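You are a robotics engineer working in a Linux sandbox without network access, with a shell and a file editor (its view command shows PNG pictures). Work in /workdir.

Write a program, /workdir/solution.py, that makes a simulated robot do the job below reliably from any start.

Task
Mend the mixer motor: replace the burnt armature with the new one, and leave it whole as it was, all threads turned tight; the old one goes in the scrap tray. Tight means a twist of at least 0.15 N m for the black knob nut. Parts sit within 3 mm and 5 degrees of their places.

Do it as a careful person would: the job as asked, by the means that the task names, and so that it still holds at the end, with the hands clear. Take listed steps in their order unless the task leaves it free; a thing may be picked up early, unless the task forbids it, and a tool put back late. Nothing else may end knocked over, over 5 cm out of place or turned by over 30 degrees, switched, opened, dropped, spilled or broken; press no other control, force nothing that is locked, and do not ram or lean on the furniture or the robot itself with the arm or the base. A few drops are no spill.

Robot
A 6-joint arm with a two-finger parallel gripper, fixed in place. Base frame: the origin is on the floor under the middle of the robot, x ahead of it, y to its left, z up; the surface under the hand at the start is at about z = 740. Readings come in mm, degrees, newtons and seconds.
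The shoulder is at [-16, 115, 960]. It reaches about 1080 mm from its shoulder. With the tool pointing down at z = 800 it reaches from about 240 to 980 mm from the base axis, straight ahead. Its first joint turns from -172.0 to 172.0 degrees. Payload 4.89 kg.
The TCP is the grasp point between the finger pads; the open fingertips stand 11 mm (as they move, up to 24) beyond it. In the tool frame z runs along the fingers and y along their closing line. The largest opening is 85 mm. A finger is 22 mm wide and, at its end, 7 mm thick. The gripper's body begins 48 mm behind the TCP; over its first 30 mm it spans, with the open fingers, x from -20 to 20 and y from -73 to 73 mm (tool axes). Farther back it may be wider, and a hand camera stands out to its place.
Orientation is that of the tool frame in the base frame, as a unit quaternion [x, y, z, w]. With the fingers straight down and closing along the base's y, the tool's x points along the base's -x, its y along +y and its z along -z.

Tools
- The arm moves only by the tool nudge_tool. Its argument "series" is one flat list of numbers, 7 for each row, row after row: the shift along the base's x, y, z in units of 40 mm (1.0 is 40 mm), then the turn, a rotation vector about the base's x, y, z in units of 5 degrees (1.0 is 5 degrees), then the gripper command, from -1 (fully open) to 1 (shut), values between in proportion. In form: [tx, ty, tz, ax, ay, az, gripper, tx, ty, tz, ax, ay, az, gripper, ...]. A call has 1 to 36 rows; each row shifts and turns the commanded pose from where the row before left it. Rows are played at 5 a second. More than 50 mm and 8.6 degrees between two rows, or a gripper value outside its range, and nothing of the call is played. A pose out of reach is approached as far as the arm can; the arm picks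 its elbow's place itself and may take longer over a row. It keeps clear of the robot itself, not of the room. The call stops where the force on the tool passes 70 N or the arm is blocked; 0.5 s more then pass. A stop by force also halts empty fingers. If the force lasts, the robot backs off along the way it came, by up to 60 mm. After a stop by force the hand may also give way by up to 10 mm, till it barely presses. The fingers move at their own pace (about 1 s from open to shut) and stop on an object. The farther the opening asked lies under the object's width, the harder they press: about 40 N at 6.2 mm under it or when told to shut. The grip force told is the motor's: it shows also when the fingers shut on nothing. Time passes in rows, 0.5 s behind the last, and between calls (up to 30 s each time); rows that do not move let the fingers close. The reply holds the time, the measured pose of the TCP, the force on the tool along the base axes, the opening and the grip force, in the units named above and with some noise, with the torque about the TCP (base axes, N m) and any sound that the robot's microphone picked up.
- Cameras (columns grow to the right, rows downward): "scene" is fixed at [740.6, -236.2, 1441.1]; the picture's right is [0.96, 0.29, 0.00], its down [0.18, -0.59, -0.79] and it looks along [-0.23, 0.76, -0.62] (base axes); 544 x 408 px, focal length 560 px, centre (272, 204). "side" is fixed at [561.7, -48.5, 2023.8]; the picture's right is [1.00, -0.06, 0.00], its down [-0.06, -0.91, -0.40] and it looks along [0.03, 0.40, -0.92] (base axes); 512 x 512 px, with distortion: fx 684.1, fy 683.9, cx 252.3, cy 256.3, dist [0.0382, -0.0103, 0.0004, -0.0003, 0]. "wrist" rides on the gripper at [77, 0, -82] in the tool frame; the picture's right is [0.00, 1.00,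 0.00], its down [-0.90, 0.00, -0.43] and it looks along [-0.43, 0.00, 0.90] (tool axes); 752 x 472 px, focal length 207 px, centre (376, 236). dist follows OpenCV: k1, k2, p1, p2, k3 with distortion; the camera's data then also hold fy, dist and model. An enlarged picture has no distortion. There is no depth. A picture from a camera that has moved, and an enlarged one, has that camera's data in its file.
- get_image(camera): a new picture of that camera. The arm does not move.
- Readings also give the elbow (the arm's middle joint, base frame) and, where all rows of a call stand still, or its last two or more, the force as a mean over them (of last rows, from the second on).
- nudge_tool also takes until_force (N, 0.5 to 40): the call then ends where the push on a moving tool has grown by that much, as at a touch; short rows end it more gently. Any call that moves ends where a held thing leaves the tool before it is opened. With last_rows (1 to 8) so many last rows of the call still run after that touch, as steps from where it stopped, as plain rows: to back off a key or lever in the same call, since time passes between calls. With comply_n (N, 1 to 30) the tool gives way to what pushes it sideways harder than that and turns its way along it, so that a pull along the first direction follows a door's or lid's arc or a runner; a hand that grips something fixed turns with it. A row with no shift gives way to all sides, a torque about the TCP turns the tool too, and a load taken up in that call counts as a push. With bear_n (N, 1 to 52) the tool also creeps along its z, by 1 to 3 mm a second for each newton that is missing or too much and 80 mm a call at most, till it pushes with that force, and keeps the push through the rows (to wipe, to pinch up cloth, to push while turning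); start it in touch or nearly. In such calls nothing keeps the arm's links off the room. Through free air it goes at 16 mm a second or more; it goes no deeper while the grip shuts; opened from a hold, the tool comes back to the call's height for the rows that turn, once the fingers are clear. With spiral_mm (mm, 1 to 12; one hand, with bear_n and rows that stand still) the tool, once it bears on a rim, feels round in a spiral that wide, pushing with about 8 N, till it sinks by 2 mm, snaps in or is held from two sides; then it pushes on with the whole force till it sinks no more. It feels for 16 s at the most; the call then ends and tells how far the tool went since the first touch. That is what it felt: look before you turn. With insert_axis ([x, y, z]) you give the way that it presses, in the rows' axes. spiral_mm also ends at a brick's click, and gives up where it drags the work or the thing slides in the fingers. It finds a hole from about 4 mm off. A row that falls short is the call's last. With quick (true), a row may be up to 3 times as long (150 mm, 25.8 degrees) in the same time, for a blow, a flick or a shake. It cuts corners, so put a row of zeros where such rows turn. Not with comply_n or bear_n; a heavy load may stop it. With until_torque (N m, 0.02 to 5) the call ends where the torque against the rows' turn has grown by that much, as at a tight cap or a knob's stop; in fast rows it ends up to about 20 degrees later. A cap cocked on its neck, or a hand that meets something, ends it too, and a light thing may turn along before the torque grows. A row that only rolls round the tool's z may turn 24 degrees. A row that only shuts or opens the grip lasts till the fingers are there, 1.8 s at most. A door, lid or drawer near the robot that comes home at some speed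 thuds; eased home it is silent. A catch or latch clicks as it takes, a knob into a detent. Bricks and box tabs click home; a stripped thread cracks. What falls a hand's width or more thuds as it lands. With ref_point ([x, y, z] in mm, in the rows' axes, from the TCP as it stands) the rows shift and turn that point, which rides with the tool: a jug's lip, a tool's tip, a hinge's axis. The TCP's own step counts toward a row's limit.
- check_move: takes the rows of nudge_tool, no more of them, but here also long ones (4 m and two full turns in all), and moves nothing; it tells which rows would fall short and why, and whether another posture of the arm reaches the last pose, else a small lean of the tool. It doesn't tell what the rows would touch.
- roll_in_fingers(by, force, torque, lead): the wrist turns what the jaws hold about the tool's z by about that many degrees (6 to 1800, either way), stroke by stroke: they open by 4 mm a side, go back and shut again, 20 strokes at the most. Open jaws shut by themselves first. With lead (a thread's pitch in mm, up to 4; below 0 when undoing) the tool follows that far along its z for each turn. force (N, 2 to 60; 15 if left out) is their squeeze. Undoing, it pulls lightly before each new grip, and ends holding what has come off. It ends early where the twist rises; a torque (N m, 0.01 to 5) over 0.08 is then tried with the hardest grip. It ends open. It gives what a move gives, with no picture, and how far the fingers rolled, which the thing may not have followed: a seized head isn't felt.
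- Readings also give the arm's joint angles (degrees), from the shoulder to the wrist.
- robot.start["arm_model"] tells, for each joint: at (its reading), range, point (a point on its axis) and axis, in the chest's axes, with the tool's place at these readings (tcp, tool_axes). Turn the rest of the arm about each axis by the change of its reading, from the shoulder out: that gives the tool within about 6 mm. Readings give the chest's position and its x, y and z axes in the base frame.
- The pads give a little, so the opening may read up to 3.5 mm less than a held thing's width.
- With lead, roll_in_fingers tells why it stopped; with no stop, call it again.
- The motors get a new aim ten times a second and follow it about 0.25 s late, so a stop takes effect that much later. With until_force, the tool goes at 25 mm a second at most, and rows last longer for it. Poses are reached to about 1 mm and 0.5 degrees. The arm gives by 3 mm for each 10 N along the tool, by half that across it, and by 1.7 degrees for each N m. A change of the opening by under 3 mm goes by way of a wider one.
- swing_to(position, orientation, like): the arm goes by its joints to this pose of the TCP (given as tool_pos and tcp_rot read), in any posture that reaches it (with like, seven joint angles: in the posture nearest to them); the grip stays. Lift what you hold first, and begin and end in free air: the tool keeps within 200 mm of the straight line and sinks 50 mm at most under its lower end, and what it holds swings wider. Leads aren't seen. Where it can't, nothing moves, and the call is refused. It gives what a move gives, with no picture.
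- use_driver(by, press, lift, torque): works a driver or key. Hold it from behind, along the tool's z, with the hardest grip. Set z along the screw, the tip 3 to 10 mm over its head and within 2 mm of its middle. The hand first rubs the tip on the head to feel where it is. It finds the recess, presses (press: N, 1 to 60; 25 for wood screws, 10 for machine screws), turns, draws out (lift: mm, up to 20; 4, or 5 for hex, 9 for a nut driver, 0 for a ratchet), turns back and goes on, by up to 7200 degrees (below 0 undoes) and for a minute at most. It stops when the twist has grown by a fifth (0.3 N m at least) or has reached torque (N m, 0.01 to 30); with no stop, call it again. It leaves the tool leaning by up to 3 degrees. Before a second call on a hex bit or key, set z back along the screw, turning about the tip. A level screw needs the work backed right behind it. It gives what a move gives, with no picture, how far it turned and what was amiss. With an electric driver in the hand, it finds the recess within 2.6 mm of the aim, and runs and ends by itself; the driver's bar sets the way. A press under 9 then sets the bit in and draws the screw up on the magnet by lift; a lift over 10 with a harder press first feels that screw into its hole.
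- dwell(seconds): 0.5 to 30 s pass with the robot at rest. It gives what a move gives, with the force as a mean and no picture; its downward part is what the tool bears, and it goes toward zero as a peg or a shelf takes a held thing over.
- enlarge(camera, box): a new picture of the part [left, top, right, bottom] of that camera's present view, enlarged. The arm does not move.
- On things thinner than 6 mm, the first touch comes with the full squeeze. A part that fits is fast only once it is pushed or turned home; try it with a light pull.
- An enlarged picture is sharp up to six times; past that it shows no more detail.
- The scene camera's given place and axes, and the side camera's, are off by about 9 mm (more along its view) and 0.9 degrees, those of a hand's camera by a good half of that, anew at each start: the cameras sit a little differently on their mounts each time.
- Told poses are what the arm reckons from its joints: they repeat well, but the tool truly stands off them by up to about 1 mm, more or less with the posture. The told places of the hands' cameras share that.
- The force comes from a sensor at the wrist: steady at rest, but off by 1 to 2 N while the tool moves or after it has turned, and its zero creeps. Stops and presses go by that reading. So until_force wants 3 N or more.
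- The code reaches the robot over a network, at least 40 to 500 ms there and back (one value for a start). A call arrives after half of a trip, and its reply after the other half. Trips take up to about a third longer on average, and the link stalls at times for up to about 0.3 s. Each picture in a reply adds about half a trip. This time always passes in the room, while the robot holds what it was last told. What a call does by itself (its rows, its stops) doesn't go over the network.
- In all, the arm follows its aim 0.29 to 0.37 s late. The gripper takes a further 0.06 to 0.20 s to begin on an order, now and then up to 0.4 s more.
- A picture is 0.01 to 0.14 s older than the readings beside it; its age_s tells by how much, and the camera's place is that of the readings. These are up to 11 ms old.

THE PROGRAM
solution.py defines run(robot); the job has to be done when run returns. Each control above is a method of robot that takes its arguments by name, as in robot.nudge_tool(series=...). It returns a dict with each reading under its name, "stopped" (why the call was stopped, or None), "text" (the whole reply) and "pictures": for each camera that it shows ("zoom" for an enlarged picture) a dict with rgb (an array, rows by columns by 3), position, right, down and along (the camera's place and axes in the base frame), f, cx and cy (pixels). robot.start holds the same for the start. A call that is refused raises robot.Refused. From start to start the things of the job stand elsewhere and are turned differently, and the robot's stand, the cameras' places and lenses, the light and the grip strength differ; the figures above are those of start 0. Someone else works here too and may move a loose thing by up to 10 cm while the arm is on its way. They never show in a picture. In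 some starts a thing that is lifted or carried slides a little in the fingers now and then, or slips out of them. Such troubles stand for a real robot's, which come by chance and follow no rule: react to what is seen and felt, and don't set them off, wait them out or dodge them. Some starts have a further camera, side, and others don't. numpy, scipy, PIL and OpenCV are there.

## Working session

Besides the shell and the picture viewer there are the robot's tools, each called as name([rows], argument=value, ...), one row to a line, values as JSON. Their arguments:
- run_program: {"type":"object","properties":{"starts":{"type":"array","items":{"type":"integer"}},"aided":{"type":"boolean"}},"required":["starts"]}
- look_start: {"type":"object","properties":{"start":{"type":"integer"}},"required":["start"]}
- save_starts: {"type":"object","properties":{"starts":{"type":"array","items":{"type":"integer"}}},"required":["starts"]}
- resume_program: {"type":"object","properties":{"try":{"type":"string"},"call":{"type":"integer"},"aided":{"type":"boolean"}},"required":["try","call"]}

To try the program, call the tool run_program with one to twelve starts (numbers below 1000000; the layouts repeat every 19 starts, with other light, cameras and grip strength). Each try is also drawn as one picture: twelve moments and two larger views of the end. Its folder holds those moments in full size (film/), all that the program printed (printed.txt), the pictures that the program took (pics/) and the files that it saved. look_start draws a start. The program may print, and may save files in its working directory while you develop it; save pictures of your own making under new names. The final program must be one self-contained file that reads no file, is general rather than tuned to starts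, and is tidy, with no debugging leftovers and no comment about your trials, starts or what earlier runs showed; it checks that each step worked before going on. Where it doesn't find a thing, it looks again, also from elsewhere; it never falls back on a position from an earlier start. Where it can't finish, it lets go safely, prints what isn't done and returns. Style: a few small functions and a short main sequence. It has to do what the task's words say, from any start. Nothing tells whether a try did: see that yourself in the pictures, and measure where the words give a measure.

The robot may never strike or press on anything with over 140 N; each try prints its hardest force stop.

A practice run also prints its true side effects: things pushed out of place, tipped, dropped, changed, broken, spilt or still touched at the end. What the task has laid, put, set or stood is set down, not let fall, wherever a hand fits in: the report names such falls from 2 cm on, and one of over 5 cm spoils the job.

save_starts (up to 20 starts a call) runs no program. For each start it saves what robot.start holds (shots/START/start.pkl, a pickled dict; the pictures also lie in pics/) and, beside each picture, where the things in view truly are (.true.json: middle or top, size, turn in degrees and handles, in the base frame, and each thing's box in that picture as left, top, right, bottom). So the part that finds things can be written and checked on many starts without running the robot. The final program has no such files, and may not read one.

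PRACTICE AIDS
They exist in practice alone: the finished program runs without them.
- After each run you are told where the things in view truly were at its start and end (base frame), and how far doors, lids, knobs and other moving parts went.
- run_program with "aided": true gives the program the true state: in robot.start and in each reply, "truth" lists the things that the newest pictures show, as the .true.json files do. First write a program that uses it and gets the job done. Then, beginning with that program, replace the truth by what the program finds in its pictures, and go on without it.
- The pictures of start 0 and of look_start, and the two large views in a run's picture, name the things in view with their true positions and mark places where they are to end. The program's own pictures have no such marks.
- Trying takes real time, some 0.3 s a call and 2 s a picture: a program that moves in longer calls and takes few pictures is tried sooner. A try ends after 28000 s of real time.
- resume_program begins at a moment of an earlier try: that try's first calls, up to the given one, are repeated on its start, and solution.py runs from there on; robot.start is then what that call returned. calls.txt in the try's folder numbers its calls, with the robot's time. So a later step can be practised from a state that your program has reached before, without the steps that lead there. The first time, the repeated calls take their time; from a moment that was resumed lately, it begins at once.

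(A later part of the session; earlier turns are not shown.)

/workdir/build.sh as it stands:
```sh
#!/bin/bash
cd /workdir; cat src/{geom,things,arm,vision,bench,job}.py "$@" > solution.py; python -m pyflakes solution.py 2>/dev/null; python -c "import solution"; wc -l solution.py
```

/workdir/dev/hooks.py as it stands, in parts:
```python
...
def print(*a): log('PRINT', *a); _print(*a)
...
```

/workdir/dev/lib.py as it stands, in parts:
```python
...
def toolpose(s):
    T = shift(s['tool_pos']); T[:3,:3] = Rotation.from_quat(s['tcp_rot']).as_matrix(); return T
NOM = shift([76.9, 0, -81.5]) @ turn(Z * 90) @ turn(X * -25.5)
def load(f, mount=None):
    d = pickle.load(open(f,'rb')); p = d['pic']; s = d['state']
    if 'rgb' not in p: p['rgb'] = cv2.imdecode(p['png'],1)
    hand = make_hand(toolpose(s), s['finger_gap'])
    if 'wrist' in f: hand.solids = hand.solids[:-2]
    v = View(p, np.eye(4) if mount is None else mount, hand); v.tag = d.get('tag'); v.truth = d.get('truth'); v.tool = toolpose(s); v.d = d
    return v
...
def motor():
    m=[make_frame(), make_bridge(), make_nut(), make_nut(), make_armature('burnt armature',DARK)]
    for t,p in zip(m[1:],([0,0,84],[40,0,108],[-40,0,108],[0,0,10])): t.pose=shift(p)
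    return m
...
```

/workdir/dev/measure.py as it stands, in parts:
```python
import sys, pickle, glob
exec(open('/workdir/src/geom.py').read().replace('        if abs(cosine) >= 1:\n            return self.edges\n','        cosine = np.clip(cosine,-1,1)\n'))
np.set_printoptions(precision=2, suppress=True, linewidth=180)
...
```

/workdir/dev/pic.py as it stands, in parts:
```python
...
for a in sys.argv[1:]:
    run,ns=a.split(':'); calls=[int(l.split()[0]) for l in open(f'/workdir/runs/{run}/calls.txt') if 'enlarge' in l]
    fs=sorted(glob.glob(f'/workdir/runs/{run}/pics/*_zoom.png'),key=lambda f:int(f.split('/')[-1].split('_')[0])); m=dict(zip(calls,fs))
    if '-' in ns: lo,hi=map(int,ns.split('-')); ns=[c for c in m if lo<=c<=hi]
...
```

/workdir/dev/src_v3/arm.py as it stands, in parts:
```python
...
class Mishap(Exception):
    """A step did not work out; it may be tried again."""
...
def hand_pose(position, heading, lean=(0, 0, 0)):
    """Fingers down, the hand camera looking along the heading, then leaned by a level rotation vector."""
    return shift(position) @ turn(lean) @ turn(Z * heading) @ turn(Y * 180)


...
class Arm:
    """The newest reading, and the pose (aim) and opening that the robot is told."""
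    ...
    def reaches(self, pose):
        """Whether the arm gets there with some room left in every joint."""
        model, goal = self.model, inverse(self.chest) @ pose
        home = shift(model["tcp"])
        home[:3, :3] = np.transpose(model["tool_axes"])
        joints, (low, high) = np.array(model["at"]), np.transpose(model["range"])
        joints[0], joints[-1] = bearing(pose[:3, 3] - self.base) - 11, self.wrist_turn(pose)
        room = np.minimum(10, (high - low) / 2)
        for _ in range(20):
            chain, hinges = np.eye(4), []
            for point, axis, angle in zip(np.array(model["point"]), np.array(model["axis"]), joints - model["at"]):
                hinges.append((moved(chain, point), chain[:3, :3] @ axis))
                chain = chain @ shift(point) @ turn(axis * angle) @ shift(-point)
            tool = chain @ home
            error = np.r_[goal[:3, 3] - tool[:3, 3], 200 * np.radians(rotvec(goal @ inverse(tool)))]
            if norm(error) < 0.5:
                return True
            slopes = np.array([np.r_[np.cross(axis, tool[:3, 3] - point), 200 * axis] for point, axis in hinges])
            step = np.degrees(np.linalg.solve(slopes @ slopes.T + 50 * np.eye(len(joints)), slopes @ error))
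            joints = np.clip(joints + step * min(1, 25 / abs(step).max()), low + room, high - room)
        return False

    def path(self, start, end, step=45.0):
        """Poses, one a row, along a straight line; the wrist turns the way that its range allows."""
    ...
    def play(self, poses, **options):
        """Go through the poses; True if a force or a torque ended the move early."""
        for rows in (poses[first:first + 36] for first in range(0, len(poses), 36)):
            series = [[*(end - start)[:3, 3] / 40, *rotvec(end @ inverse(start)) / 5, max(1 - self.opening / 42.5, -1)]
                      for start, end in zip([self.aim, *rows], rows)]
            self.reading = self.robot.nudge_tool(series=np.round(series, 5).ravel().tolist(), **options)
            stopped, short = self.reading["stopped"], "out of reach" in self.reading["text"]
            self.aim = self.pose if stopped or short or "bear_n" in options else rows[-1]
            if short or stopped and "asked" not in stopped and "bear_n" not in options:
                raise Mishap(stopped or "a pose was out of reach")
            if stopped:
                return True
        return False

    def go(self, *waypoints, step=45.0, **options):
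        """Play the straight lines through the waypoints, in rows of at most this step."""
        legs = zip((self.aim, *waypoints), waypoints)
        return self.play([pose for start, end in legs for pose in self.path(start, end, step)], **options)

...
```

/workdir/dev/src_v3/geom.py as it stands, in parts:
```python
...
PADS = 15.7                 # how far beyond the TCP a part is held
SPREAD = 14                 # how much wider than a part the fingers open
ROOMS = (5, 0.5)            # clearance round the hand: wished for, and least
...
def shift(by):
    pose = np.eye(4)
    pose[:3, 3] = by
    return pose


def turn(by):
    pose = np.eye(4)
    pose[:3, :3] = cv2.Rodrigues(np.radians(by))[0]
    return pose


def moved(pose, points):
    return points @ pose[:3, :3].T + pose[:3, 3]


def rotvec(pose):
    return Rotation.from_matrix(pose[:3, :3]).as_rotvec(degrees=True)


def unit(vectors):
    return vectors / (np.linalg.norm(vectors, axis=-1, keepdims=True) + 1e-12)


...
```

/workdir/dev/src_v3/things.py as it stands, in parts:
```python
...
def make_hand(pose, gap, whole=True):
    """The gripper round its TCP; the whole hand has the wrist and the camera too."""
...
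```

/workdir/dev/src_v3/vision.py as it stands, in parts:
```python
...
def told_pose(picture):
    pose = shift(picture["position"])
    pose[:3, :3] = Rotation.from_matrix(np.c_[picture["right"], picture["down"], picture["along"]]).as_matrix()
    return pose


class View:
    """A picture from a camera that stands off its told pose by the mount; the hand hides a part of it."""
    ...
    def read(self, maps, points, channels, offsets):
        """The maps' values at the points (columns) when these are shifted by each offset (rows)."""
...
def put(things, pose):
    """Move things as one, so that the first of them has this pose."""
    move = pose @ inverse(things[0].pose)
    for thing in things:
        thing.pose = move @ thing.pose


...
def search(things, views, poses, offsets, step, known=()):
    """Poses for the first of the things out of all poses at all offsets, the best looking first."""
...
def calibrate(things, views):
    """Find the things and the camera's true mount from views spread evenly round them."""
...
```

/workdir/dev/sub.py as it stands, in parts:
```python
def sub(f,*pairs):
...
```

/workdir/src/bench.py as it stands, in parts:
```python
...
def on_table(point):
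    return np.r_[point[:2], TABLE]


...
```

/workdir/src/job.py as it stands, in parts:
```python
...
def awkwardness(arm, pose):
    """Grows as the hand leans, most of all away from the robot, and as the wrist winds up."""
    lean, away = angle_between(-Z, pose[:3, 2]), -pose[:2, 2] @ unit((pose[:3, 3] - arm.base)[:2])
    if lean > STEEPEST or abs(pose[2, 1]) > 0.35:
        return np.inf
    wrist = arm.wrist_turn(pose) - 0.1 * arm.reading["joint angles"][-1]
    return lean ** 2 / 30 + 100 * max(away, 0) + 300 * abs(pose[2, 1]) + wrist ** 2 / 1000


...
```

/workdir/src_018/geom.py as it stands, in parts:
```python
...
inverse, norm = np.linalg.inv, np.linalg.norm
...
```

run_program(starts=[92,93,94,95,96,97,98,99,100,101,102,103])

```text
start 92: the program ran to its end; ended at 1238 s after 258 calls; force stops 0; side effects: none; picture: runs/031_start92/film.png
truly, at the start (base frame, mm): new armature middle [804.0, 409.0, 803.0], turned -60.0 degrees; bearing bridge middle [645.0, 489.0, 837.0], turned -45.0 degrees; black knob nut middle [617.0, 518.0, 858.0], turned -45.0 degrees; black knob nut middle [673.0, 461.0, 858.0], turned -45.0 degrees; burnt armature middle [645.0, 489.0, 807.0], turned -45.0 degrees; mixer scrap top [634.0, 719.0, 744.0], turned -41.0 degrees; thumb nut middle [363.0, 750.0, 752.0], turned -45.0 degrees; thumb nut middle [324.0, 789.0, 752.0], turned -45.0 degrees; thumb nut middle [284.0, 829.0, 752.0], turned -45.0 degrees; lock nut middle [404.0, 709.0, 747.0], turned -45.0 degrees
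truly, at the end (base frame, mm): new armature middle [645.0, 489.0, 807.0], turned -96.0 degrees; bearing bridge middle [645.0, 489.0, 837.0], turned -45.0 degrees; black knob nut middle [617.0, 517.0, 858.0], turned 80.0 degrees; black knob nut middle [673.0, 460.0, 858.0], turned 114.0 degrees; burnt armature middle [632.0, 714.0, 763.0], turned -40.0 degrees; mixer scrap top [634.0, 719.0, 744.0], turned -41.0 degrees; mixer motor frame middle [645.0, 489.0, 802.0], turned -45.0 degrees; armature stand middle [804.0, 409.0, 749.0], turned -60.0 degrees; scrap tray middle [634.0, 719.0, 755.0], turned -41.0 degrees; canopy middle [489.0, 779.0, 774.0], turned -45.0 degrees; lock nut middle [404.0, 709.0, 747.0], turned -45.0 degrees
Trouble in 'mount the bearing bridge': the bearing bridge is no longer where it was

start 93: the program ran to its end; ended at 1161 s after 221 calls; force stops 0; side effects: none; picture: runs/031_start93/film.png
truly, at the start (base frame, mm): new armature middle [709.0, 614.0, 803.0], turned -81.0 degrees; bearing bridge middle [539.0, 525.0, 837.0], turned -45.0 degrees; black knob nut middle [511.0, 553.0, 858.0], turned -45.0 degrees; black knob nut middle [567.0, 496.0, 858.0], turned -45.0 degrees; burnt armature middle [539.0, 525.0, 807.0], turned -45.0 degrees; mixer scrap top [466.0, 689.0, 744.0], turned 141.0 degrees; lock nut middle [298.0, 744.0, 747.0], turned -45.0 degrees; mixer motor frame middle [539.0, 525.0, 802.0], turned -45.0 degrees; thumb nut middle [257.0, 785.0, 752.0], turned -45.0 degrees
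truly, at the end (base frame, mm): new armature middle [539.0, 525.0, 807.0], turned -129.0 degrees; bearing bridge middle [539.0, 525.0, 837.0], turned -45.0 degrees; black knob nut middle [510.0, 553.0, 858.0], turned 82.0 degrees; black knob nut middle [567.0, 496.0, 858.0], turned 112.0 degrees; burnt armature middle [469.0, 681.0, 763.0], turned -42.0 degrees; mixer scrap top [466.0, 689.0, 744.0], turned 141.0 degrees; mixer motor frame middle [539.0, 525.0, 802.0], turned -45.0 degrees; scrap tray middle [466.0, 689.0, 755.0], turned 141.0 degrees; armature stand middle [709.0, 614.0, 749.0], turned -81.0 degrees; canopy middle [383.0, 815.0, 774.0], turned -45.0 degrees; lock nut middle [298.0, 744.0, 747.0], turned -45.0 degrees

start 94: the program ran to its end; ended at 1189 s after 217 calls; force stops 0; side effects: none; picture: runs/031_start94/film.png
truly, at the start (base frame, mm): new armature middle [774.0, 406.0, 803.0], turned -82.0 degrees; bearing bridge middle [539.0, 383.0, 837.0], turned -45.0 degrees; black knob nut middle [511.0, 412.0, 858.0], turned -45.0 degrees; black knob nut middle [567.0, 355.0, 858.0], turned -45.0 degrees; burnt armature middle [539.0, 383.0, 807.0], turned -45.0 degrees; mixer scrap top [554.0, 576.0, 744.0], turned -27.0 degrees
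truly, at the end (base frame, mm): new armature middle [539.0, 383.0, 807.0], turned -117.0 degrees; bearing bridge middle [539.0, 383.0, 837.0], turned -45.0 degrees; black knob nut middle [511.0, 412.0, 858.0], turned 107.0 degrees; black knob nut middle [567.0, 355.0, 858.0], turned -63.0 degrees; burnt armature middle [554.0, 565.0, 763.0], turned -30.0 degrees; mixer scrap top [554.0, 576.0, 744.0], turned -27.0 degrees; mixer motor frame middle [539.0, 383.0, 802.0], turned -45.0 degrees; scrap tray middle [554.0, 576.0, 755.0], turned -27.0 degrees; armature stand middle [774.0, 406.0, 749.0], turned -82.0 degrees; canopy middle [383.0, 673.0, 774.0], turned -45.0 degrees; lock nut middle [298.0, 602.0, 747.0], turned -45.0 degrees

start 95: the program ran to its end; ended at 1168 s after 228 calls; force stops 0; side effects: mixer bridge is still touched; picture: runs/031_start95/film.png
truly, at the start (base frame, mm): new armature middle [781.0, 332.0, 803.0], turned -63.0 degrees; bearing bridge middle [574.0, 348.0, 837.0], turned -45.0 degrees; black knob nut middle [546.0, 376.0, 858.0], turned -45.0 degrees; black knob nut middle [602.0, 320.0, 858.0], turned -45.0 degrees; burnt armature middle [574.0, 348.0, 807.0], turned -45.0 degrees; mixer scrap top [617.0, 518.0, 744.0], turned 121.0 degrees; mixer motor frame middle [574.0, 348.0, 802.0], turned -45.0 degrees
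truly, at the end (base frame, mm): new armature middle [574.0, 348.0, 807.0], turned -93.0 degrees; bearing bridge middle [354.0, 273.0, 777.0], turned 37.0 degrees; black knob nut middle [426.0, 356.0, 750.0], turned 175.0 degrees; black knob nut middle [465.0, 275.0, 750.0], turned -7.0 degrees; burnt armature middle [614.0, 511.0, 763.0], turned -60.0 degrees; mixer scrap top [617.0, 518.0, 744.0], turned 121.0 degrees; mixer motor frame middle [574.0, 347.0, 802.0], turned -45.0 degrees; lock nut middle [334.0, 567.0, 747.0], turned -45.0 degrees; thumb nut middle [293.0, 608.0, 752.0], turned -45.0 degrees; scrap tray middle [617.0, 518.0, 755.0], turned 121.0 degrees; canopy middle [419.0, 638.0, 774.0], turned -45.0 degrees; thumb nut middle [253.0, 648.0, 752.0], turned -45.0 degrees; armature stand middle [782.0, 332.0, 749.0], turned -63.0 degrees; thumb nut middle [214.0, 687.0, 752.0], turned -45.0 degrees
Trouble in 'mount the bearing bridge': stopped in row 10: the held thing left the tool; the commanded pose is now the measured one
Trouble in 'mount the bearing bridge': a pose was out of reach
Trouble in 'mount the bearing bridge': a pose was out of reach
Trouble in 'mount the bearing bridge': a pose was out of reach
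Trouble in 'mount the bearing bridge': a pose was out of reach
Trouble in 'mount the bearing bridge': a pose was out of reach
Trouble in 'mount the bearing bridge': a pose was out of reach
Trouble in 'mount the bearing bridge': a pose was out of reach
Trouble in 'mount the bearing bridge': a pose was out of reach
Trouble in 'mount the bearing bridge': a pose was out of reach
Trouble in 'withdraw the motor frame': a pose was out of reach
Trouble in 'withdraw the motor frame': a pose was out of reach
Trouble in 'withdraw the motor frame': a pose was out of reach
Trouble in 'withdraw the motor frame': a pose was out of reach
Trouble in 'withdraw the motor frame': a pose was out of reach
Trouble in 'withdraw the motor frame': a pose was out of reach
Trouble in 'withdraw the motor frame': a pose was out of reach
Trouble in 'withdraw the motor frame': a pose was out of reach
Trouble in 'withdraw the motor frame': a pose was out of reach
Trouble in 'withdraw the motor frame': a pose was out of reach
Not done: mount the bearing bridge
Not done: mount the knob nut
Not done: mount the knob nut

start 96: the program ran to its end; ended at 1155 s after 223 calls; force stops 0; side effects: none; picture: runs/031_start96/film.png
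truly, at the start (base frame, mm): new armature middle [646.0, 436.0, 803.0], turned -42.0 degrees; bearing bridge middle [468.0, 454.0, 837.0], turned -45.0 degrees; black knob nut middle [440.0, 482.0, 858.0], turned -45.0 degrees; black knob nut middle [496.0, 426.0, 858.0], turned -45.0 degrees; burnt armature middle [468.0, 454.0, 807.0], turned -45.0 degrees; mixer scrap top [491.0, 644.0, 744.0], turned 44.0 degrees; mixer motor frame middle [468.0, 454.0, 802.0], turned -45.0 degrees; armature stand middle [646.0, 436.0, 749.0], turned -42.0 degrees
truly, at the end (base frame, mm): new armature middle [467.0, 454.0, 807.0], turned -89.0 degrees; bearing bridge middle [468.0, 454.0, 837.0], turned -45.0 degrees; black knob nut middle [440.0, 482.0, 858.0], turned 93.0 degrees; black knob nut middle [496.0, 425.0, 858.0], turned 135.0 degrees; burnt armature middle [498.0, 643.0, 763.0], turned -135.0 degrees; mixer scrap top [491.0, 644.0, 744.0], turned 44.0 degrees; mixer motor frame middle [468.0, 454.0, 802.0], turned -45.0 degrees; armature stand middle [646.0, 436.0, 749.0], turned -42.0 degrees; scrap tray middle [491.0, 644.0, 755.0], turned 44.0 degrees; canopy middle [313.0, 744.0, 774.0], turned -45.0 degrees; lock nut middle [228.0, 673.0, 747.0], turned -45.0 degrees

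start 97: the program ran to its end; ended at 1174 s after 223 calls; force stops 0; side effects: none; picture: runs/031_start97/film.png
truly, at the start (base frame, mm): new armature middle [726.0, 391.0, 803.0], turned -70.0 degrees; bearing bridge middle [503.0, 419.0, 837.0], turned -45.0 degrees; black knob nut middle [475.0, 447.0, 858.0], turned -45.0 degrees; black knob nut middle [532.0, 391.0, 858.0], turned -45.0 degrees; burnt armature middle [503.0, 419.0, 807.0], turned -45.0 degrees; mixer scrap top [523.0, 599.0, 744.0], turned 56.0 degrees
truly, at the end (base frame, mm): new armature middle [503.0, 419.0, 807.0], turned -102.0 degrees; bearing bridge middle [503.0, 419.0, 837.0], turned -45.0 degrees; black knob nut middle [475.0, 447.0, 858.0], turned 93.0 degrees; black knob nut middle [531.0, 390.0, 858.0], turned 103.0 degrees; burnt armature middle [513.0, 601.0, 763.0], turned -125.0 degrees; mixer scrap top [523.0, 599.0, 744.0], turned 56.0 degrees; mixer motor frame middle [503.0, 419.0, 802.0], turned -45.0 degrees; scrap tray middle [523.0, 599.0, 755.0], turned 56.0 degrees; armature stand middle [726.0, 391.0, 749.0], turned -70.0 degrees; canopy middle [348.0, 709.0, 774.0], turned -45.0 degrees; lock nut middle [263.0, 638.0, 747.0], turned -45.0 degrees; leaflet middle [744.0, 663.0, 873.0], turned -43.0 degrees

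start 98: the program ran to its end; ended at 1181 s after 229 calls; force stops 0; side effects: none; picture: runs/031_start98/film.png
truly, at the start (base frame, mm): new armature middle [785.0, 433.0, 803.0], turned -49.0 degrees; bearing bridge middle [539.0, 383.0, 837.0], turned -45.0 degrees; black knob nut middle [511.0, 412.0, 858.0], turned -45.0 degrees; black knob nut middle [567.0, 355.0, 858.0], turned -45.0 degrees; burnt armature middle [539.0, 383.0, 807.0], turned -45.0 degrees; mixer scrap top [667.0, 515.0, 744.0], turned 133.0 degrees; thumb nut middle [257.0, 643.0, 752.0], turned -45.0 degrees; lock nut middle [298.0, 602.0, 747.0], turned -45.0 degrees; canopy middle [383.0, 673.0, 774.0], turned -45.0 degrees; thumb nut middle [218.0, 683.0, 752.0], turned -45.0 degrees; thumb nut middle [178.0, 723.0, 752.0], turned -45.0 degrees; capacitor carrier middle [281.0, 762.0, 748.0], turned -45.0 degrees; mixer motor frame middle [539.0, 383.0, 802.0], turned -45.0 degrees; shaft cap middle [429.0, 783.0, 747.0], turned -45.0 degrees; terminal block middle [383.0, 829.0, 752.0], turned -45.0 degrees
truly, at the end (base frame, mm): new armature middle [539.0, 383.0, 807.0], turned -82.0 degrees; bearing bridge middle [539.0, 383.0, 837.0], turned -45.0 degrees; black knob nut middle [511.0, 411.0, 858.0], turned 101.0 degrees; black knob nut middle [567.0, 355.0, 858.0], turned -76.0 degrees; burnt armature middle [659.0, 512.0, 763.0], turned -47.0 degrees; mixer scrap top [667.0, 515.0, 744.0], turned 133.0 degrees; mixer motor frame middle [539.0, 383.0, 802.0], turned -45.0 degrees; scrap tray middle [667.0, 515.0, 755.0], turned 133.0 degrees; armature stand middle [785.0, 433.0, 749.0], turned -49.0 degrees; canopy middle [383.0, 673.0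, 774.0], turned -45.0 degrees; lock nut middle [298.0, 602.0, 747.0], turned -45.0 degrees

start 99: the program ran to its end; ended at 1206 s after 231 calls; force stops 0; side effects: none; picture: runs/031_start99/film.png
truly, at the start (base frame, mm): new armature middle [669.0, 377.0, 803.0], turned -77.0 degrees; bearing bridge middle [468.0, 383.0, 837.0], turned -45.0 degrees; black knob nut middle [440.0, 412.0, 858.0], turned -45.0 degrees; black knob nut middle [496.0, 355.0, 858.0], turned -45.0 degrees; burnt armature middle [468.0, 383.0, 807.0], turned -45.0 degrees; mixer scrap top [498.0, 594.0, 744.0], turned -15.0 degrees; mixer motor frame middle [468.0, 383.0, 802.0], turned -45.0 degrees; lock nut middle [228.0, 602.0, 747.0], turned -45.0 degrees
truly, at the end (base frame, mm): new armature middle [467.0, 383.0, 807.0], turned -111.0 degrees; bearing bridge middle [467.0, 384.0, 837.0], turned -45.0 degrees; black knob nut middle [439.0, 412.0, 858.0], turned 102.0 degrees; black knob nut middle [496.0, 355.0, 858.0], turned 118.0 degrees; burnt armature middle [496.0, 593.0, 763.0], turned -18.0 degrees; mixer scrap top [498.0, 594.0, 744.0], turned -15.0 degrees; mixer motor frame middle [467.0, 383.0, 802.0], turned -45.0 degrees; armature stand middle [669.0, 377.0, 749.0], turned -77.0 degrees; scrap tray middle [498.0, 594.0, 755.0], turned -15.0 degrees; canopy middle [313.0, 673.0, 774.0], turned -45.0 degrees; lock nut middle [228.0, 602.0, 747.0], turned -45.0 degrees

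start 100: the program ran to its end; ended at 1131 s after 220 calls; force stops 0; side effects: none; picture: runs/031_start100/film.png
truly, at the start (base frame, mm): new armature middle [744.0, 487.0, 803.0], turned -52.0 degrees; bearing bridge middle [468.0, 454.0, 837.0], turned -45.0 degrees; black knob nut middle [440.0, 482.0, 858.0], turned -45.0 degrees; black knob nut middle [496.0, 426.0, 858.0], turned -45.0 degrees; burnt armature middle [468.0, 454.0, 807.0], turned -45.0 degrees; mixer scrap top [565.0, 569.0, 744.0], turned 8.0 degrees
truly, at the end (base frame, mm): new armature middle [467.0, 454.0, 807.0], turned -90.0 degrees; bearing bridge middle [468.0, 454.0, 837.0], turned -45.0 degrees; black knob nut middle [439.0, 482.0, 858.0], turned 94.0 degrees; black knob nut middle [496.0, 426.0, 858.0], turned 121.0 degrees; burnt armature middle [569.0, 562.0, 763.0], turned -174.0 degrees; mixer scrap top [565.0, 569.0, 744.0], turned 8.0 degrees; mixer motor frame middle [467.0, 454.0, 802.0], turned -45.0 degrees; scrap tray middle [565.0, 569.0, 755.0], turned 8.0 degrees; armature stand middle [744.0, 487.0, 749.0], turned -52.0 degrees; canopy middle [312.0, 744.0, 774.0], turned -45.0 degrees; lock nut middle [227.0, 673.0, 747.0], turned -45.0 degrees

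start 101: the program ran to its end; ended at 1196 s after 215 calls; force stops 0; side effects: none; picture: runs/031_start101/film.png
truly, at the start (base frame, mm): new armature middle [824.0, 438.0, 803.0], turned -48.0 degrees; bearing bridge middle [574.0, 419.0, 837.0], turned -45.0 degrees; black knob nut middle [546.0, 447.0, 858.0], turned -45.0 degrees; black knob nut middle [602.0, 391.0, 858.0], turned -45.0 degrees; burnt armature middle [574.0, 419.0, 807.0], turned -45.0 degrees; mixer scrap top [617.0, 595.0, 744.0], turned 34.0 degrees
truly, at the end (base frame, mm): new armature middle [573.0, 419.0, 807.0], turned -82.0 degrees; bearing bridge middle [574.0, 419.0, 837.0], turned -45.0 degrees; black knob nut middle [545.0, 447.0, 858.0], turned 111.0 degrees; black knob nut middle [602.0, 390.0, 858.0], turned 113.0 degrees; burnt armature middle [627.0, 592.0, 763.0], turned -148.0 degrees; mixer scrap top [617.0, 595.0, 744.0], turned 34.0 degrees; mixer motor frame middle [574.0, 419.0, 802.0], turned -45.0 degrees; scrap tray middle [617.0, 595.0, 755.0], turned 34.0 degrees; armature stand middle [824.0, 438.0, 749.0], turned -48.0 degrees; canopy middle [418.0, 709.0, 774.0], turned -45.0 degrees; lock nut middle [334.0, 638.0, 747.0], turned -45.0 degrees

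start 102: the program ran to its end; ended at 1149 s after 209 calls; force stops 0; side effects: none; picture: runs/031_start102/film.png
truly, at the start (base frame, mm): new armature middle [823.0, 426.0, 803.0], turned -44.0 degrees; bearing bridge middle [574.0, 419.0, 837.0], turned -45.0 degrees; black knob nut middle [546.0, 447.0, 858.0], turned -45.0 degrees; black knob nut middle [602.0, 390.0, 858.0], turned -45.0 degrees; burnt armature middle [574.0, 419.0, 807.0], turned -45.0 degrees; mixer scrap top [651.0, 551.0, 744.0], turned 80.0 degrees; mixer motor frame middle [574.0, 419.0, 802.0], turned -45.0 degrees
truly, at the end (base frame, mm): new armature middle [573.0, 419.0, 807.0], turned -79.0 degrees; bearing bridge middle [574.0, 419.0, 837.0], turned -45.0 degrees; black knob nut middle [546.0, 447.0, 858.0], turned 106.0 degrees; black knob nut middle [602.0, 390.0, 858.0], turned -77.0 degrees; burnt armature middle [642.0, 548.0, 763.0], turned -102.0 degrees; mixer scrap top [652.0, 551.0, 744.0], turned 80.0 degrees; mixer motor frame middle [574.0, 418.0, 802.0], turned -45.0 degrees; scrap tray middle [652.0, 551.0, 755.0], turned 80.0 degrees; armature stand middle [823.0, 426.0, 749.0], turned -44.0 degrees; canopy middle [419.0, 709.0, 774.0], turned -45.0 degrees; lock nut middle [334.0, 638.0, 747.0], turned -45.0 degrees

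start 103: the program ran to its end; ended at 1262 s after 235 calls; force stops 0; side effects: none; picture: runs/031_start103/film.png
truly, at the start (base frame, mm): new armature middle [784.0, 617.0, 803.0], turned -46.0 degrees; bearing bridge middle [503.0, 560.0, 837.0], turned -45.0 degrees; black knob nut middle [475.0, 588.0, 858.0], turned -45.0 degrees; black knob nut middle [532.0, 532.0, 858.0], turned -45.0 degrees; burnt armature middle [503.0, 560.0, 807.0], turned -45.0 degrees; mixer scrap top [446.0, 729.0, 744.0], turned 116.0 degrees
truly, at the end (base frame, mm): new armature middle [503.0, 559.0, 807.0], turned -107.0 degrees; bearing bridge middle [504.0, 559.0, 837.0], turned -45.0 degrees; black knob nut middle [475.0, 588.0, 858.0], turned 115.0 degrees; black knob nut middle [531.0, 531.0, 858.0], turned 111.0 degrees; burnt armature middle [440.0, 721.0, 763.0], turned -65.0 degrees; mixer scrap top [446.0, 729.0, 744.0], turned 116.0 degrees; mixer motor frame middle [503.0, 560.0, 802.0], turned -45.0 degrees; scrap tray middle [446.0, 729.0, 755.0], turned 116.0 degrees; armature stand middle [784.0, 617.0, 749.0], turned -46.0 degrees; canopy middle [348.0, 850.0, 774.0], turned -45.0 degrees; lock nut middle [263.0, 779.0, 747.0], turned -45.0 degrees
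```

```bash
cd /workdir && awk '$1>=125{printf "%s:%s%.1f ", $1, substr($4,1,1), $2-t; } {t=$2}' runs/031_start95/calls.txt; ls runs/031_start95/film
```

```text
125:n2.5 126:n7.6 127:n1.4 128:n1.6 129:e0.1 130:n5.8 131:e0.1 132:n2.7 133:n1.0 134:n1.0 135:n2.8 136:n1.0 137:n1.0 138:n1.0 139:n1.5 140:n1.6 141:n2.6 142:n1.6 143:n3.0 144:e0.1 145:e11.3 146:e5.7 147:n14.6 148:e0.1 149:e20.9 150:e10.4 151:n16.9 152:e0.1 153:e22.7 154:e12.7 155:e13.1 156:n15.7 157:e0.1 158:e10.4 159:e5.8 160:n16.1 161:e0.1 162:e20.0 163:e11.4 164:e11.6 165:e12.0 166:e12.3 167:n15.2 168:e0.1 169:e9.7 170:e4.5 171:e9.9 172:e9.6 173:e9.9 174:e9.7 175:e9.9 176:n14.9 177:e0.2 178:e11.6 179:e4.7 180:n16.1 181:e0.1 182:n27.1 183:e0.1 184:n1.8 185:e0.2 186:n15.3 187:e0.1 188:n2.7 189:n1.0 190:n2.7 191:n1.0 192:n1.6 193:n1.6 194:n4.4 195:e0.1 196:n2.5 197:n2.3 198:n1.4 199:n1.6 200:n8.8 201:e0.2 202:n2.2 203:n0.9 204:n2.9 205:n1.0 206:n1.5 207:n1.6 208:n5.5 209:e0.1 210:n3.9 211:n1.0 212:n1.0 213:n0.9 214:n1.0 215:n1.0 216:n1.0 217:n1.0 218:n1.0 219:n1.0 220:n0.9 221:n1.0 222:n1.0 223:n1.0 224:n1.0 225:n1.0 226:n1.0 227:n0.9 228:n1.0 00_0s.png
01_2s.png
02_25s.png
03_54s.png
04_251s.png
05_352s.png
06_487s.png
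07_583s.png
08_696s.png
09_881s.png
10_1033s.png
11_1168s.png
```

View /workdir/runs/031_start95/film.png

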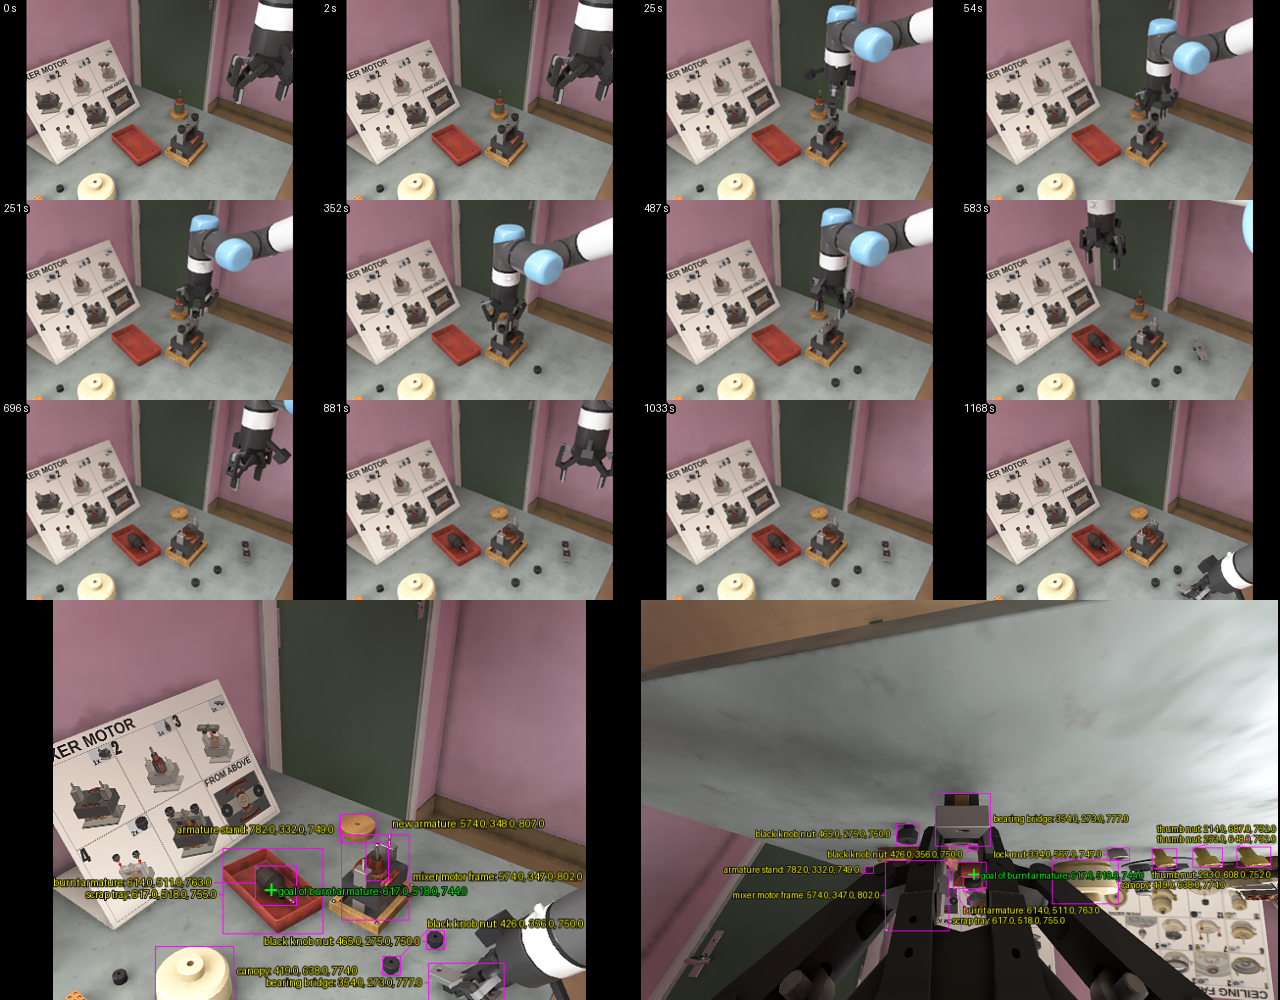

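```bash
cd /workdir && cat > solution.py <<'EOF'
import pickle
def run(robot):
    s = robot.start
    pickle.dump({k: v for k, v in s.items() if k != 'pictures'}, open('st.pkl', 'wb'))
    print(s['text'])
    print(s.get('arm_model'))
    for row in ([0, 0, .5, 0, 0, 0, 1], [0, 0, 3, 0, 0, 0, 1], [0, 0, -.5, 0, 0, 0, 1], [1, .4, 0, 0, 0, 0, 1], [-1, -.4, 0, 0, 0, 0, 1]):
        r = robot.check_move(series=row); print(row, {k: v for k, v in r.items() if k != 'pictures'})
    print(robot.nudge_tool(series=[0, 0, .1, 0, 0, 0, 1] * 5, until_force=13)['text'])
EOF
```

```text
(no output)
```

resume_program(try="031_start95", call=210)

```text
start 95: the program ran to its end; ended at 1152 s after 6 calls; force stops 0; side effects: mixer bridge is still touched; picture: runs/032_start95/film.png
truly, at the start (base frame, mm): new armature middle [781.0, 332.0, 803.0], turned -63.0 degrees; bearing bridge middle [574.0, 348.0, 837.0], turned -45.0 degrees; black knob nut middle [546.0, 376.0, 858.0], turned -45.0 degrees; black knob nut middle [602.0, 320.0, 858.0], turned -45.0 degrees; burnt armature middle [574.0, 348.0, 807.0], turned -45.0 degrees; mixer scrap top [617.0, 518.0, 744.0], turned 121.0 degrees; mixer motor frame middle [574.0, 348.0, 802.0], turned -45.0 degrees
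truly, at the end (base frame, mm): new armature middle [574.0, 348.0, 807.0], turned -93.0 degrees; bearing bridge middle [354.0, 274.0, 777.0], turned 37.0 degrees; black knob nut middle [426.0, 356.0, 750.0], turned 175.0 degrees; black knob nut middle [465.0, 275.0, 750.0], turned -7.0 degrees; burnt armature middle [614.0, 511.0, 763.0], turned -60.0 degrees; mixer scrap top [617.0, 518.0, 744.0], turned 121.0 degrees; mixer motor frame middle [574.0, 347.0, 802.0], turned -45.0 degrees; lock nut middle [334.0, 567.0, 747.0], turned -45.0 degrees; thumb nut middle [293.0, 608.0, 752.0], turned -45.0 degrees; scrap tray middle [617.0, 518.0, 755.0], turned 121.0 degrees; canopy middle [419.0, 638.0, 774.0], turned -45.0 degrees; thumb nut middle [253.0, 648.0, 752.0], turned -45.0 degrees; armature stand middle [782.0, 332.0, 749.0], turned -63.0 degrees; thumb nut middle [214.0, 687.0, 752.0], turned -45.0 degrees
0, 0.0], [7.7, 127.7, 0.0], [7.7, 127.7, 0.0], [-55.9, -39.9, 407.0], [305.3, 108.0, 370.2], [257.2, 225.5, 370.2], [349.7, 263.4, 270.2]], 'axis': [[0.0, 0.0, 1.0], [-0.3788, 0.9255, 0.0], [0.0, 0.0, 0.0], [-0.3788, 0.9255, 0.0], [0.3788, -0.9255, 0.0], [-0.9255, -0.3788, -0.0001], [0.0001, 0.0, -1.0]], 'slides': [False, False, False, False, False, False, False], 'tcp': [349.8, 263.4, 128.2], 'tool_axes': [[-1.0, 0.0002, -0.0001], [0.0002, 1.0, 0.0], [0.0001, 0.0, -1.0]]}
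[0, 0, 0.5, 0, 0, 0, 1] {'stopped': None, 'text': "would fall short: row 1 (row 1: the arm would meet the robot's body; short by 20.0 mm and 0.0 degrees; no clear posture reaches the last pose from here; it does with the tool turned by [-10.0, -8.0, -8.0] degrees about the base axes)", 'would fall short': "row 1 (row 1: the arm would meet the robot's body; short by 20.0 mm and 0.0 degrees; no clear posture reaches the last pose from here; it does with the tool turned by [-10.0, -8.0, -8.0] degrees about the base axes)"}
[0, 0, 3, 0, 0, 0, 1] {'stopped': None, 'text': "would fall short: row 1 (row 1: the arm would meet the robot's body; short by 120.0 mm and 0.0 degrees; another posture of the arm reaches the last pose)", 'would fall short': "row 1 (row 1: the arm would meet the robot's body; short by 120.0 mm and 0.0 degrees; another posture of the arm reaches the last pose)"}
[0, 0, -0.5, 0, 0, 0, 1] {'stopped': None, 'text': 'every row is in reach', 'every row is in reach': ''}
[1, 0.4, 0, 0, 0, 0, 1] {'stopped': None, 'text': 'every row is in reach', 'every row is in reach': ''}
[-1, -0.4, 0, 0, 0, 0, 1] {'stopped': None, 'text': "would fall short: row 1 (row 1: the arm would meet the robot's body; short by 43.0 mm and 0.0 degrees; another posture of the arm reaches the last pose)", 'would fall short': "row 1 (row 1: the arm would meet the robot's body; short by 43.0 mm and 0.0 degrees; another posture of the arm reaches the last pose)"}
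clock: 1152.0
tool_pos: [349.3, 271.0, 798.0]
tcp_rot: [-0.312, 0.91, 0.077, 0.261]
ft_force: [-0.1, -0.3, -0.8]
wrist_torque: [0.02, 0.0, 0.02]
finger_gap: 24.0
grasp_force: 42.5
joint angles: [17.2, 25.3, 0.0, 159.4, 215.0, 80.6, -18.0]
elbow: [231.1, 59.9, 1343.9]
out of reach, approached as far as the arm can: row 1 (row 1: the arm would meet the robot's body; short by 3.0 mm and 0.0 degrees)
joints allow a turn about the tool's z of: [10.0, -150.0]
chest position: [0.0, -0.0, 959.9]
chest axes: [[1.0, 0.0, 0.0], [0.0, 1.0, 0.0], [0.0, 0.0, 1.0]]
```

```bash
cd /workdir && cat > dev/probe3.py <<'EOF'


import pickle
def run(robot):
    arm = Arm(robot); arm.opening = 0; print(arm.model['range'], arm.model['at'])
    arm.go(shift([60, 24, 25]) @ arm.aim, shift([110, 44, 150]) @ arm.aim, hand_pose([480, 330, 1040], 20))
    rng, out = np.random.default_rng(0), []
    while len(out) < 900:
        b, r = rng.uniform(-10, 75), rng.uniform(200, 620) if rng.random() < .8 else rng.uniform(620, 1050)
        pose = hand_pose(on_table(arm.base) + moved(turn(Z * b), X * r) + Z * rng.uniform(20, 300), rng.uniform(-180, 180)) @ turn(Y * rng.uniform(-63, 63)) @ turn(X * rng.normal(0, 6))
        if not arm.reaches(pose): continue
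        rows = arm.path(arm.aim, pose); rows = rows[::-1][::2][::-1]
        series = [[*(e - s)[:3, 3] / 40, *rotvec(e @ inverse(s)) / 5, 1] for s, e in zip([arm.aim, *rows], rows)]
        out.append((pose, arm.J, len(rows), robot.check_move(series=np.round(series, 5).ravel().tolist())['text'], rows))
    pickle.dump((out, {k: v for k, v in robot.start.items() if k != 'pictures'}), open('reach.pkl', 'wb'))
EOF
./build.sh dev/probe3.py; sed -i 's/^            if norm(error) < 0.5:$/            self.J = joints\n&/' solution.py; grep -n 'self.J' solution.py
```

```text
1233 solution.py
320:            self.J = joints
```

resume_program(try="031_start95", call=210)

```text
start 95: the program ran to its end; ended at 1272 s after 901 calls; force stops 0; side effects: mixer bridge is still touched; picture: runs/033_start95/film.png
truly, at the start (base frame, mm): new armature middle [781.0, 332.0, 803.0], turned -63.0 degrees; bearing bridge middle [574.0, 348.0, 837.0], turned -45.0 degrees; black knob nut middle [546.0, 376.0, 858.0], turned -45.0 degrees; black knob nut middle [602.0, 320.0, 858.0], turned -45.0 degrees; burnt armature middle [574.0, 348.0, 807.0], turned -45.0 degrees; mixer scrap top [617.0, 518.0, 744.0], turned 121.0 degrees; mixer motor frame middle [574.0, 348.0, 802.0], turned -45.0 degrees
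truly, at the end (base frame, mm): new armature middle [574.0, 348.0, 807.0], turned -93.0 degrees; bearing bridge middle [474.0, 327.0, 1019.0], turned 20.0 degrees; black knob nut middle [426.0, 356.0, 750.0], turned 175.0 degrees; black knob nut middle [465.0, 275.0, 750.0], turned -7.0 degrees; burnt armature middle [614.0, 511.0, 763.0], turned -60.0 degrees; mixer scrap top [617.0, 518.0, 744.0], turned 121.0 degrees; mixer motor frame middle [574.0, 347.0, 802.0], turned -45.0 degrees; scrap tray middle [617.0, 518.0, 755.0], turned 121.0 degrees; lock nut middle [334.0, 567.0, 747.0], turned -45.0 degrees; canopy middle [419.0, 638.0, 774.0], turned -45.0 degrees; armature stand middle [782.0, 332.0, 749.0], turned -63.0 degrees; thumb nut middle [293.0, 608.0, 752.0], turned -45.0 degrees
[[-170.0, 170.0], [-95.0, 112.0], [0.0, 0.0], [2.0, 164.0], [-66.0, 273.0], [-170.0, 170.0], [-175.0, 175.0]] [22.26, -16.73, 0.0, 112.12, 95.39, 90.0, 22.27]
```

```bash
cd /workdir && ./build.sh && cat > /tmp/a.py <<'EOF'
exec(open('/workdir/dev/lib.py').read()); import re, collections
out,st=pickle.load(open('/workdir/runs/033_start95/reach.pkl','rb')); arm=Arm(type('R',(),{'start':st}))
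rows=[]
for pose,J,n,text,path in out:
    why=re.search(r'\(row (\d+): ([^;]*)',text); o=unit((pose[:3,3]-arm.base)*[1,1,0])
    wrist=moved(pose,-242*Z)
    rows.append((why[2] if why else 'ok',n-int(why[1]) if why else -1,J,norm((pose[:3,3]-arm.base)[:2]),norm((wrist-arm.base)[:2]),wrist[2]))
print(collections.Counter(r[0] for r in rows))
for lo in range(90,160,5):
    R=[r for r in rows if (lo if lo>90 else 0)<=r[2][3]<lo+5]; print('elbow',lo,len(R),collections.Counter(r[0][:34] for r in R))
for lo in range(100,440,20):
    R=[r for r in rows if lo<=r[4]<(lo+20 if lo<420 else 9999)]; print('wrist r',lo,len(R),collections.Counter(r[0][:34] for r in R))
for r in sorted([r for r in rows if r[0]!='ok'],key=lambda r:-r[4])[:25]: print(r[0][:30],r[1],r[2].round(),np.round(r[3:]))
P=toolpose(st); print(moved(P,-242*Z), norm((moved(P,-242*Z)-arm.base)[:2]), arm.reaches(P))
EOF
python /tmp/a.py
```

```text
1218 solution.py
Counter({'ok': 869, "the arm would meet the robot's body": 31})
elbow 90 199 Counter({'ok': 199})
elbow 95 47 Counter({'ok': 47})
elbow 100 42 Counter({'ok': 42})
elbow 105 51 Counter({'ok': 51})
elbow 110 58 Counter({'ok': 58})
elbow 115 70 Counter({'ok': 70})
elbow 120 65 Counter({'ok': 64, "the arm would meet the robot's bod": 1})
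elbow 125 70 Counter({'ok': 69, "the arm would meet the robot's bod": 1})
elbow 130 68 Counter({'ok': 65, "the arm would meet the robot's bod": 3})
elbow 135 75 Counter({'ok': 68, "the arm would meet the robot's bod": 7})
elbow 140 68 Counter({'ok': 59, "the arm would meet the robot's bod": 9})
elbow 145 45 Counter({'ok': 42, "the arm would meet the robot's bod": 3})
elbow 150 42 Counter({'ok': 35, "the arm would meet the robot's bod": 7})
elbow 155 0 Counter()
wrist r 100 0 Counter()
wrist r 120 0 Counter()
wrist r 140 3 Counter({"the arm would meet the robot's bod": 2, 'ok': 1})
wrist r 160 4 Counter({'ok': 3, "the arm would meet the robot's bod": 1})
wrist r 180 5 Counter({"the arm would meet the robot's bod": 4, 'ok': 1})
wrist r 200 6 Counter({"the arm would meet the robot's bod": 3, 'ok': 3})
wrist r 220 14 Counter({'ok': 11, "the arm would meet the robot's bod": 3})
wrist r 240 7 Counter({'ok': 5, "the arm would meet the robot's bod": 2})
wrist r 260 10 Counter({'ok': 8, "the arm would meet the robot's bod": 2})
wrist r 280 34 Counter({'ok': 29, "the arm would meet the robot's bod": 5})
wrist r 300 43 Counter({'ok': 37, "the arm would meet the robot's bod": 6})
wrist r 320 28 Counter({'ok': 26, "the arm would meet the robot's bod": 2})
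wrist r 340 37 Counter({'ok': 36, "the arm would meet the robot's bod": 1})
wrist r 360 56 Counter({'ok': 56})
wrist r 380 36 Counter({'ok': 36})
wrist r 400 43 Counter({'ok': 43})
wrist r 420 574 Counter({'ok': 574})
the arm would meet the robot's 2 [  54.  -20.    0.  133.  118.  100. -157.] [ 353.  343. 1220.]
the arm would meet the robot's 0 [ 38. -25.   0. 124.  89. 109. -63.] [ 269.  333. 1263.]
the arm would meet the robot's 2 [ 55. -23.   0. 131.  89. 116. 138.] [ 230.  328. 1196.]
the arm would meet the robot's 2 [ 77. -22.   0. 139.  99. 132. 110.] [ 232.  316. 1144.]
the arm would meet the robot's 0 [ 42. -19.   0. 142. 108. 106. -54.] [ 236.  316. 1120.]
the arm would meet the robot's 0 [ 34. -29.   0. 126.  89.  93. 139.] [ 276.  312. 1266.]
the arm would meet the robot's 1 [ 64. -17.   0. 146. 135. 134.  73.] [ 303.  310. 1135.]
the arm would meet the robot's 4 [ 67. -26.   0. 135.  86. 136. -61.] [ 215.  306. 1175.]
the arm would meet the robot's 2 [ 64. -20.   0. 144. 105. 118. 127.] [ 209.  305. 1112.]
the arm would meet the robot's 1 [ 39. -30.   0. 136. 102.  81. -71.] [ 305.  298. 1214.]
the arm would meet the robot's 0 [ 40. -32.   0. 136. 107.  90.  10.] [ 300.  290. 1232.]
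the arm would meet the robot's 1 [ 38. -29.   0. 143. 110. 126. -91.] [ 238.  285. 1165.]
the arm would meet the robot's 1 [ 38. -29.   0. 143. 100. 129. -72.] [ 208.  284. 1153.]
the arm would meet the robot's 1 [ 40. -33.   0. 136.  96. 106. 109.] [ 229.  282. 1217.]
the arm would meet the robot's 1 [ 50. -27.   0. 151. 127. 118.  85.] [ 244.  267. 1125.]
the arm would meet the robot's 2 [ 42. -36.   0. 139. 119.  78. 124.] [ 346.  264. 1241.]
the arm would meet the robot's 1 [-82. -30.   0. 149.  78.  66.  26.] [ 240.  244. 1069.]
the arm would meet the robot's 1 [ 43. -41.   0. 144. 115.  86.  90.] [ 293.  243. 1210.]
the arm would meet the robot's 1 [-63. -33.   0. 145.  64.  69.  24.] [ 224.  239. 1094.]
the arm would meet the robot's 1 [ 32. -44.   0. 134.  87.  83. -92.] [ 248.  238. 1263.]
the arm would meet the robot's 0 [ -57.  -35.    0.  141.   48.   64. -164.] [ 241.  231. 1116.]
the arm would meet the robot's 0 [-48. -46.   0. 153.  96.  68.  53.] [ 258.  214. 1124.]
the arm would meet the robot's 1 [ 34. -50.   0. 153. 105.  91. 119.] [ 211.  206. 1151.]
the arm would meet the robot's 1 [-32. -43.   0. 145.  47.  70.  18.] [ 218.  203. 1108.]
the arm would meet the robot's 3 [-104.  -42.    0.  151.   56.   62.   24.] [ 249.  199. 1070.]
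[ 245.72  197.74 1003.24] 271.27768335698977 False
```

```bash
cd /workdir && python - <<'EOF'
exec(open('dev/sub.py').read())
sub('src/arm.py',
 ('''            self.reading = self.robot.nudge_tool(series=np.round(series, 5).ravel().tolist(), **options)
''','''            series = np.round(series, 5).ravel().tolist()
            if len(rows) > 2 and not options and "would fall short" in self.robot.check_move(series=series)["text"]:
                raise Mishap("the way leads out of reach")
            self.reading = self.robot.nudge_tool(series=series, **options)
'''))
sub('src/job.py',
 ('''    """Grows as the hand leans, most of all away from the robot, and as the wrist winds up."""''',
  '''    """Grows as the hand leans, most of all away from the robot or close in to it, and as the wrist winds up."""'''),
 ('''    return lean ** 2 / 30 + 100 * max(away, 0) + 300 * abs(pose[2, 1]) + wrist ** 2 / 1000
''','''    tip_out, wrist_out = norm((moved(pose, np.outer((0, -WRIST), Z)) - arm.base)[:, :2], axis=1)
    cramped = max(min(tip_out, 420) - wrist_out, 0)
    return lean ** 2 / 30 + 100 * max(away, 0) + 2 * cramped + 300 * abs(pose[2, 1]) + wrist ** 2 / 1000
'''))
sub('src/geom.py',('''SPREAD = 14 ''','''WRIST = 242                 # how far behind the TCP the wrist is
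SPREAD = 14 '''))
EOF
./build.sh; cat > dev/t23.py <<'EOF'
"""replay start 95's looks at the upturned bridge"""
exec(open('/workdir/dev/lib.py').read()); cv2.setNumThreads(1)
run='031_start95'
calls=[int(l.split()[0]) for l in open(f'/workdir/runs/{run}/calls.txt') if 'enlarge' in l]
fs=sorted(glob.glob(f'/workdir/runs/{run}/pics/*_zoom.png'),key=lambda f:int(f.split('/')[-1].split('_')[0])); m=dict(zip(calls,fs))
mount=np.eye(4)
def V(n,gap=85):
    p=json.load(open(m[n][:-3]+'json')); p['rgb']=cv2.imread(m[n])[:,:,::-1]
    return View(p,mount,make_hand(told_pose(p)@inverse(NOM),gap,False))
M=motor(); put(M,shift([574,348,740])@turn(Z*-45))
print('cal',calibrate(M,[V(n) for n in (11,13,15,17)]),M[0].pose[:3,3],mount[:3,3])
EOF
python dev/pic.py 031_start95:144,145,146,148,149,152,153,179,181,185,187,195,201,209
```

```text
1224 solution.py
031_start95 67 67
```

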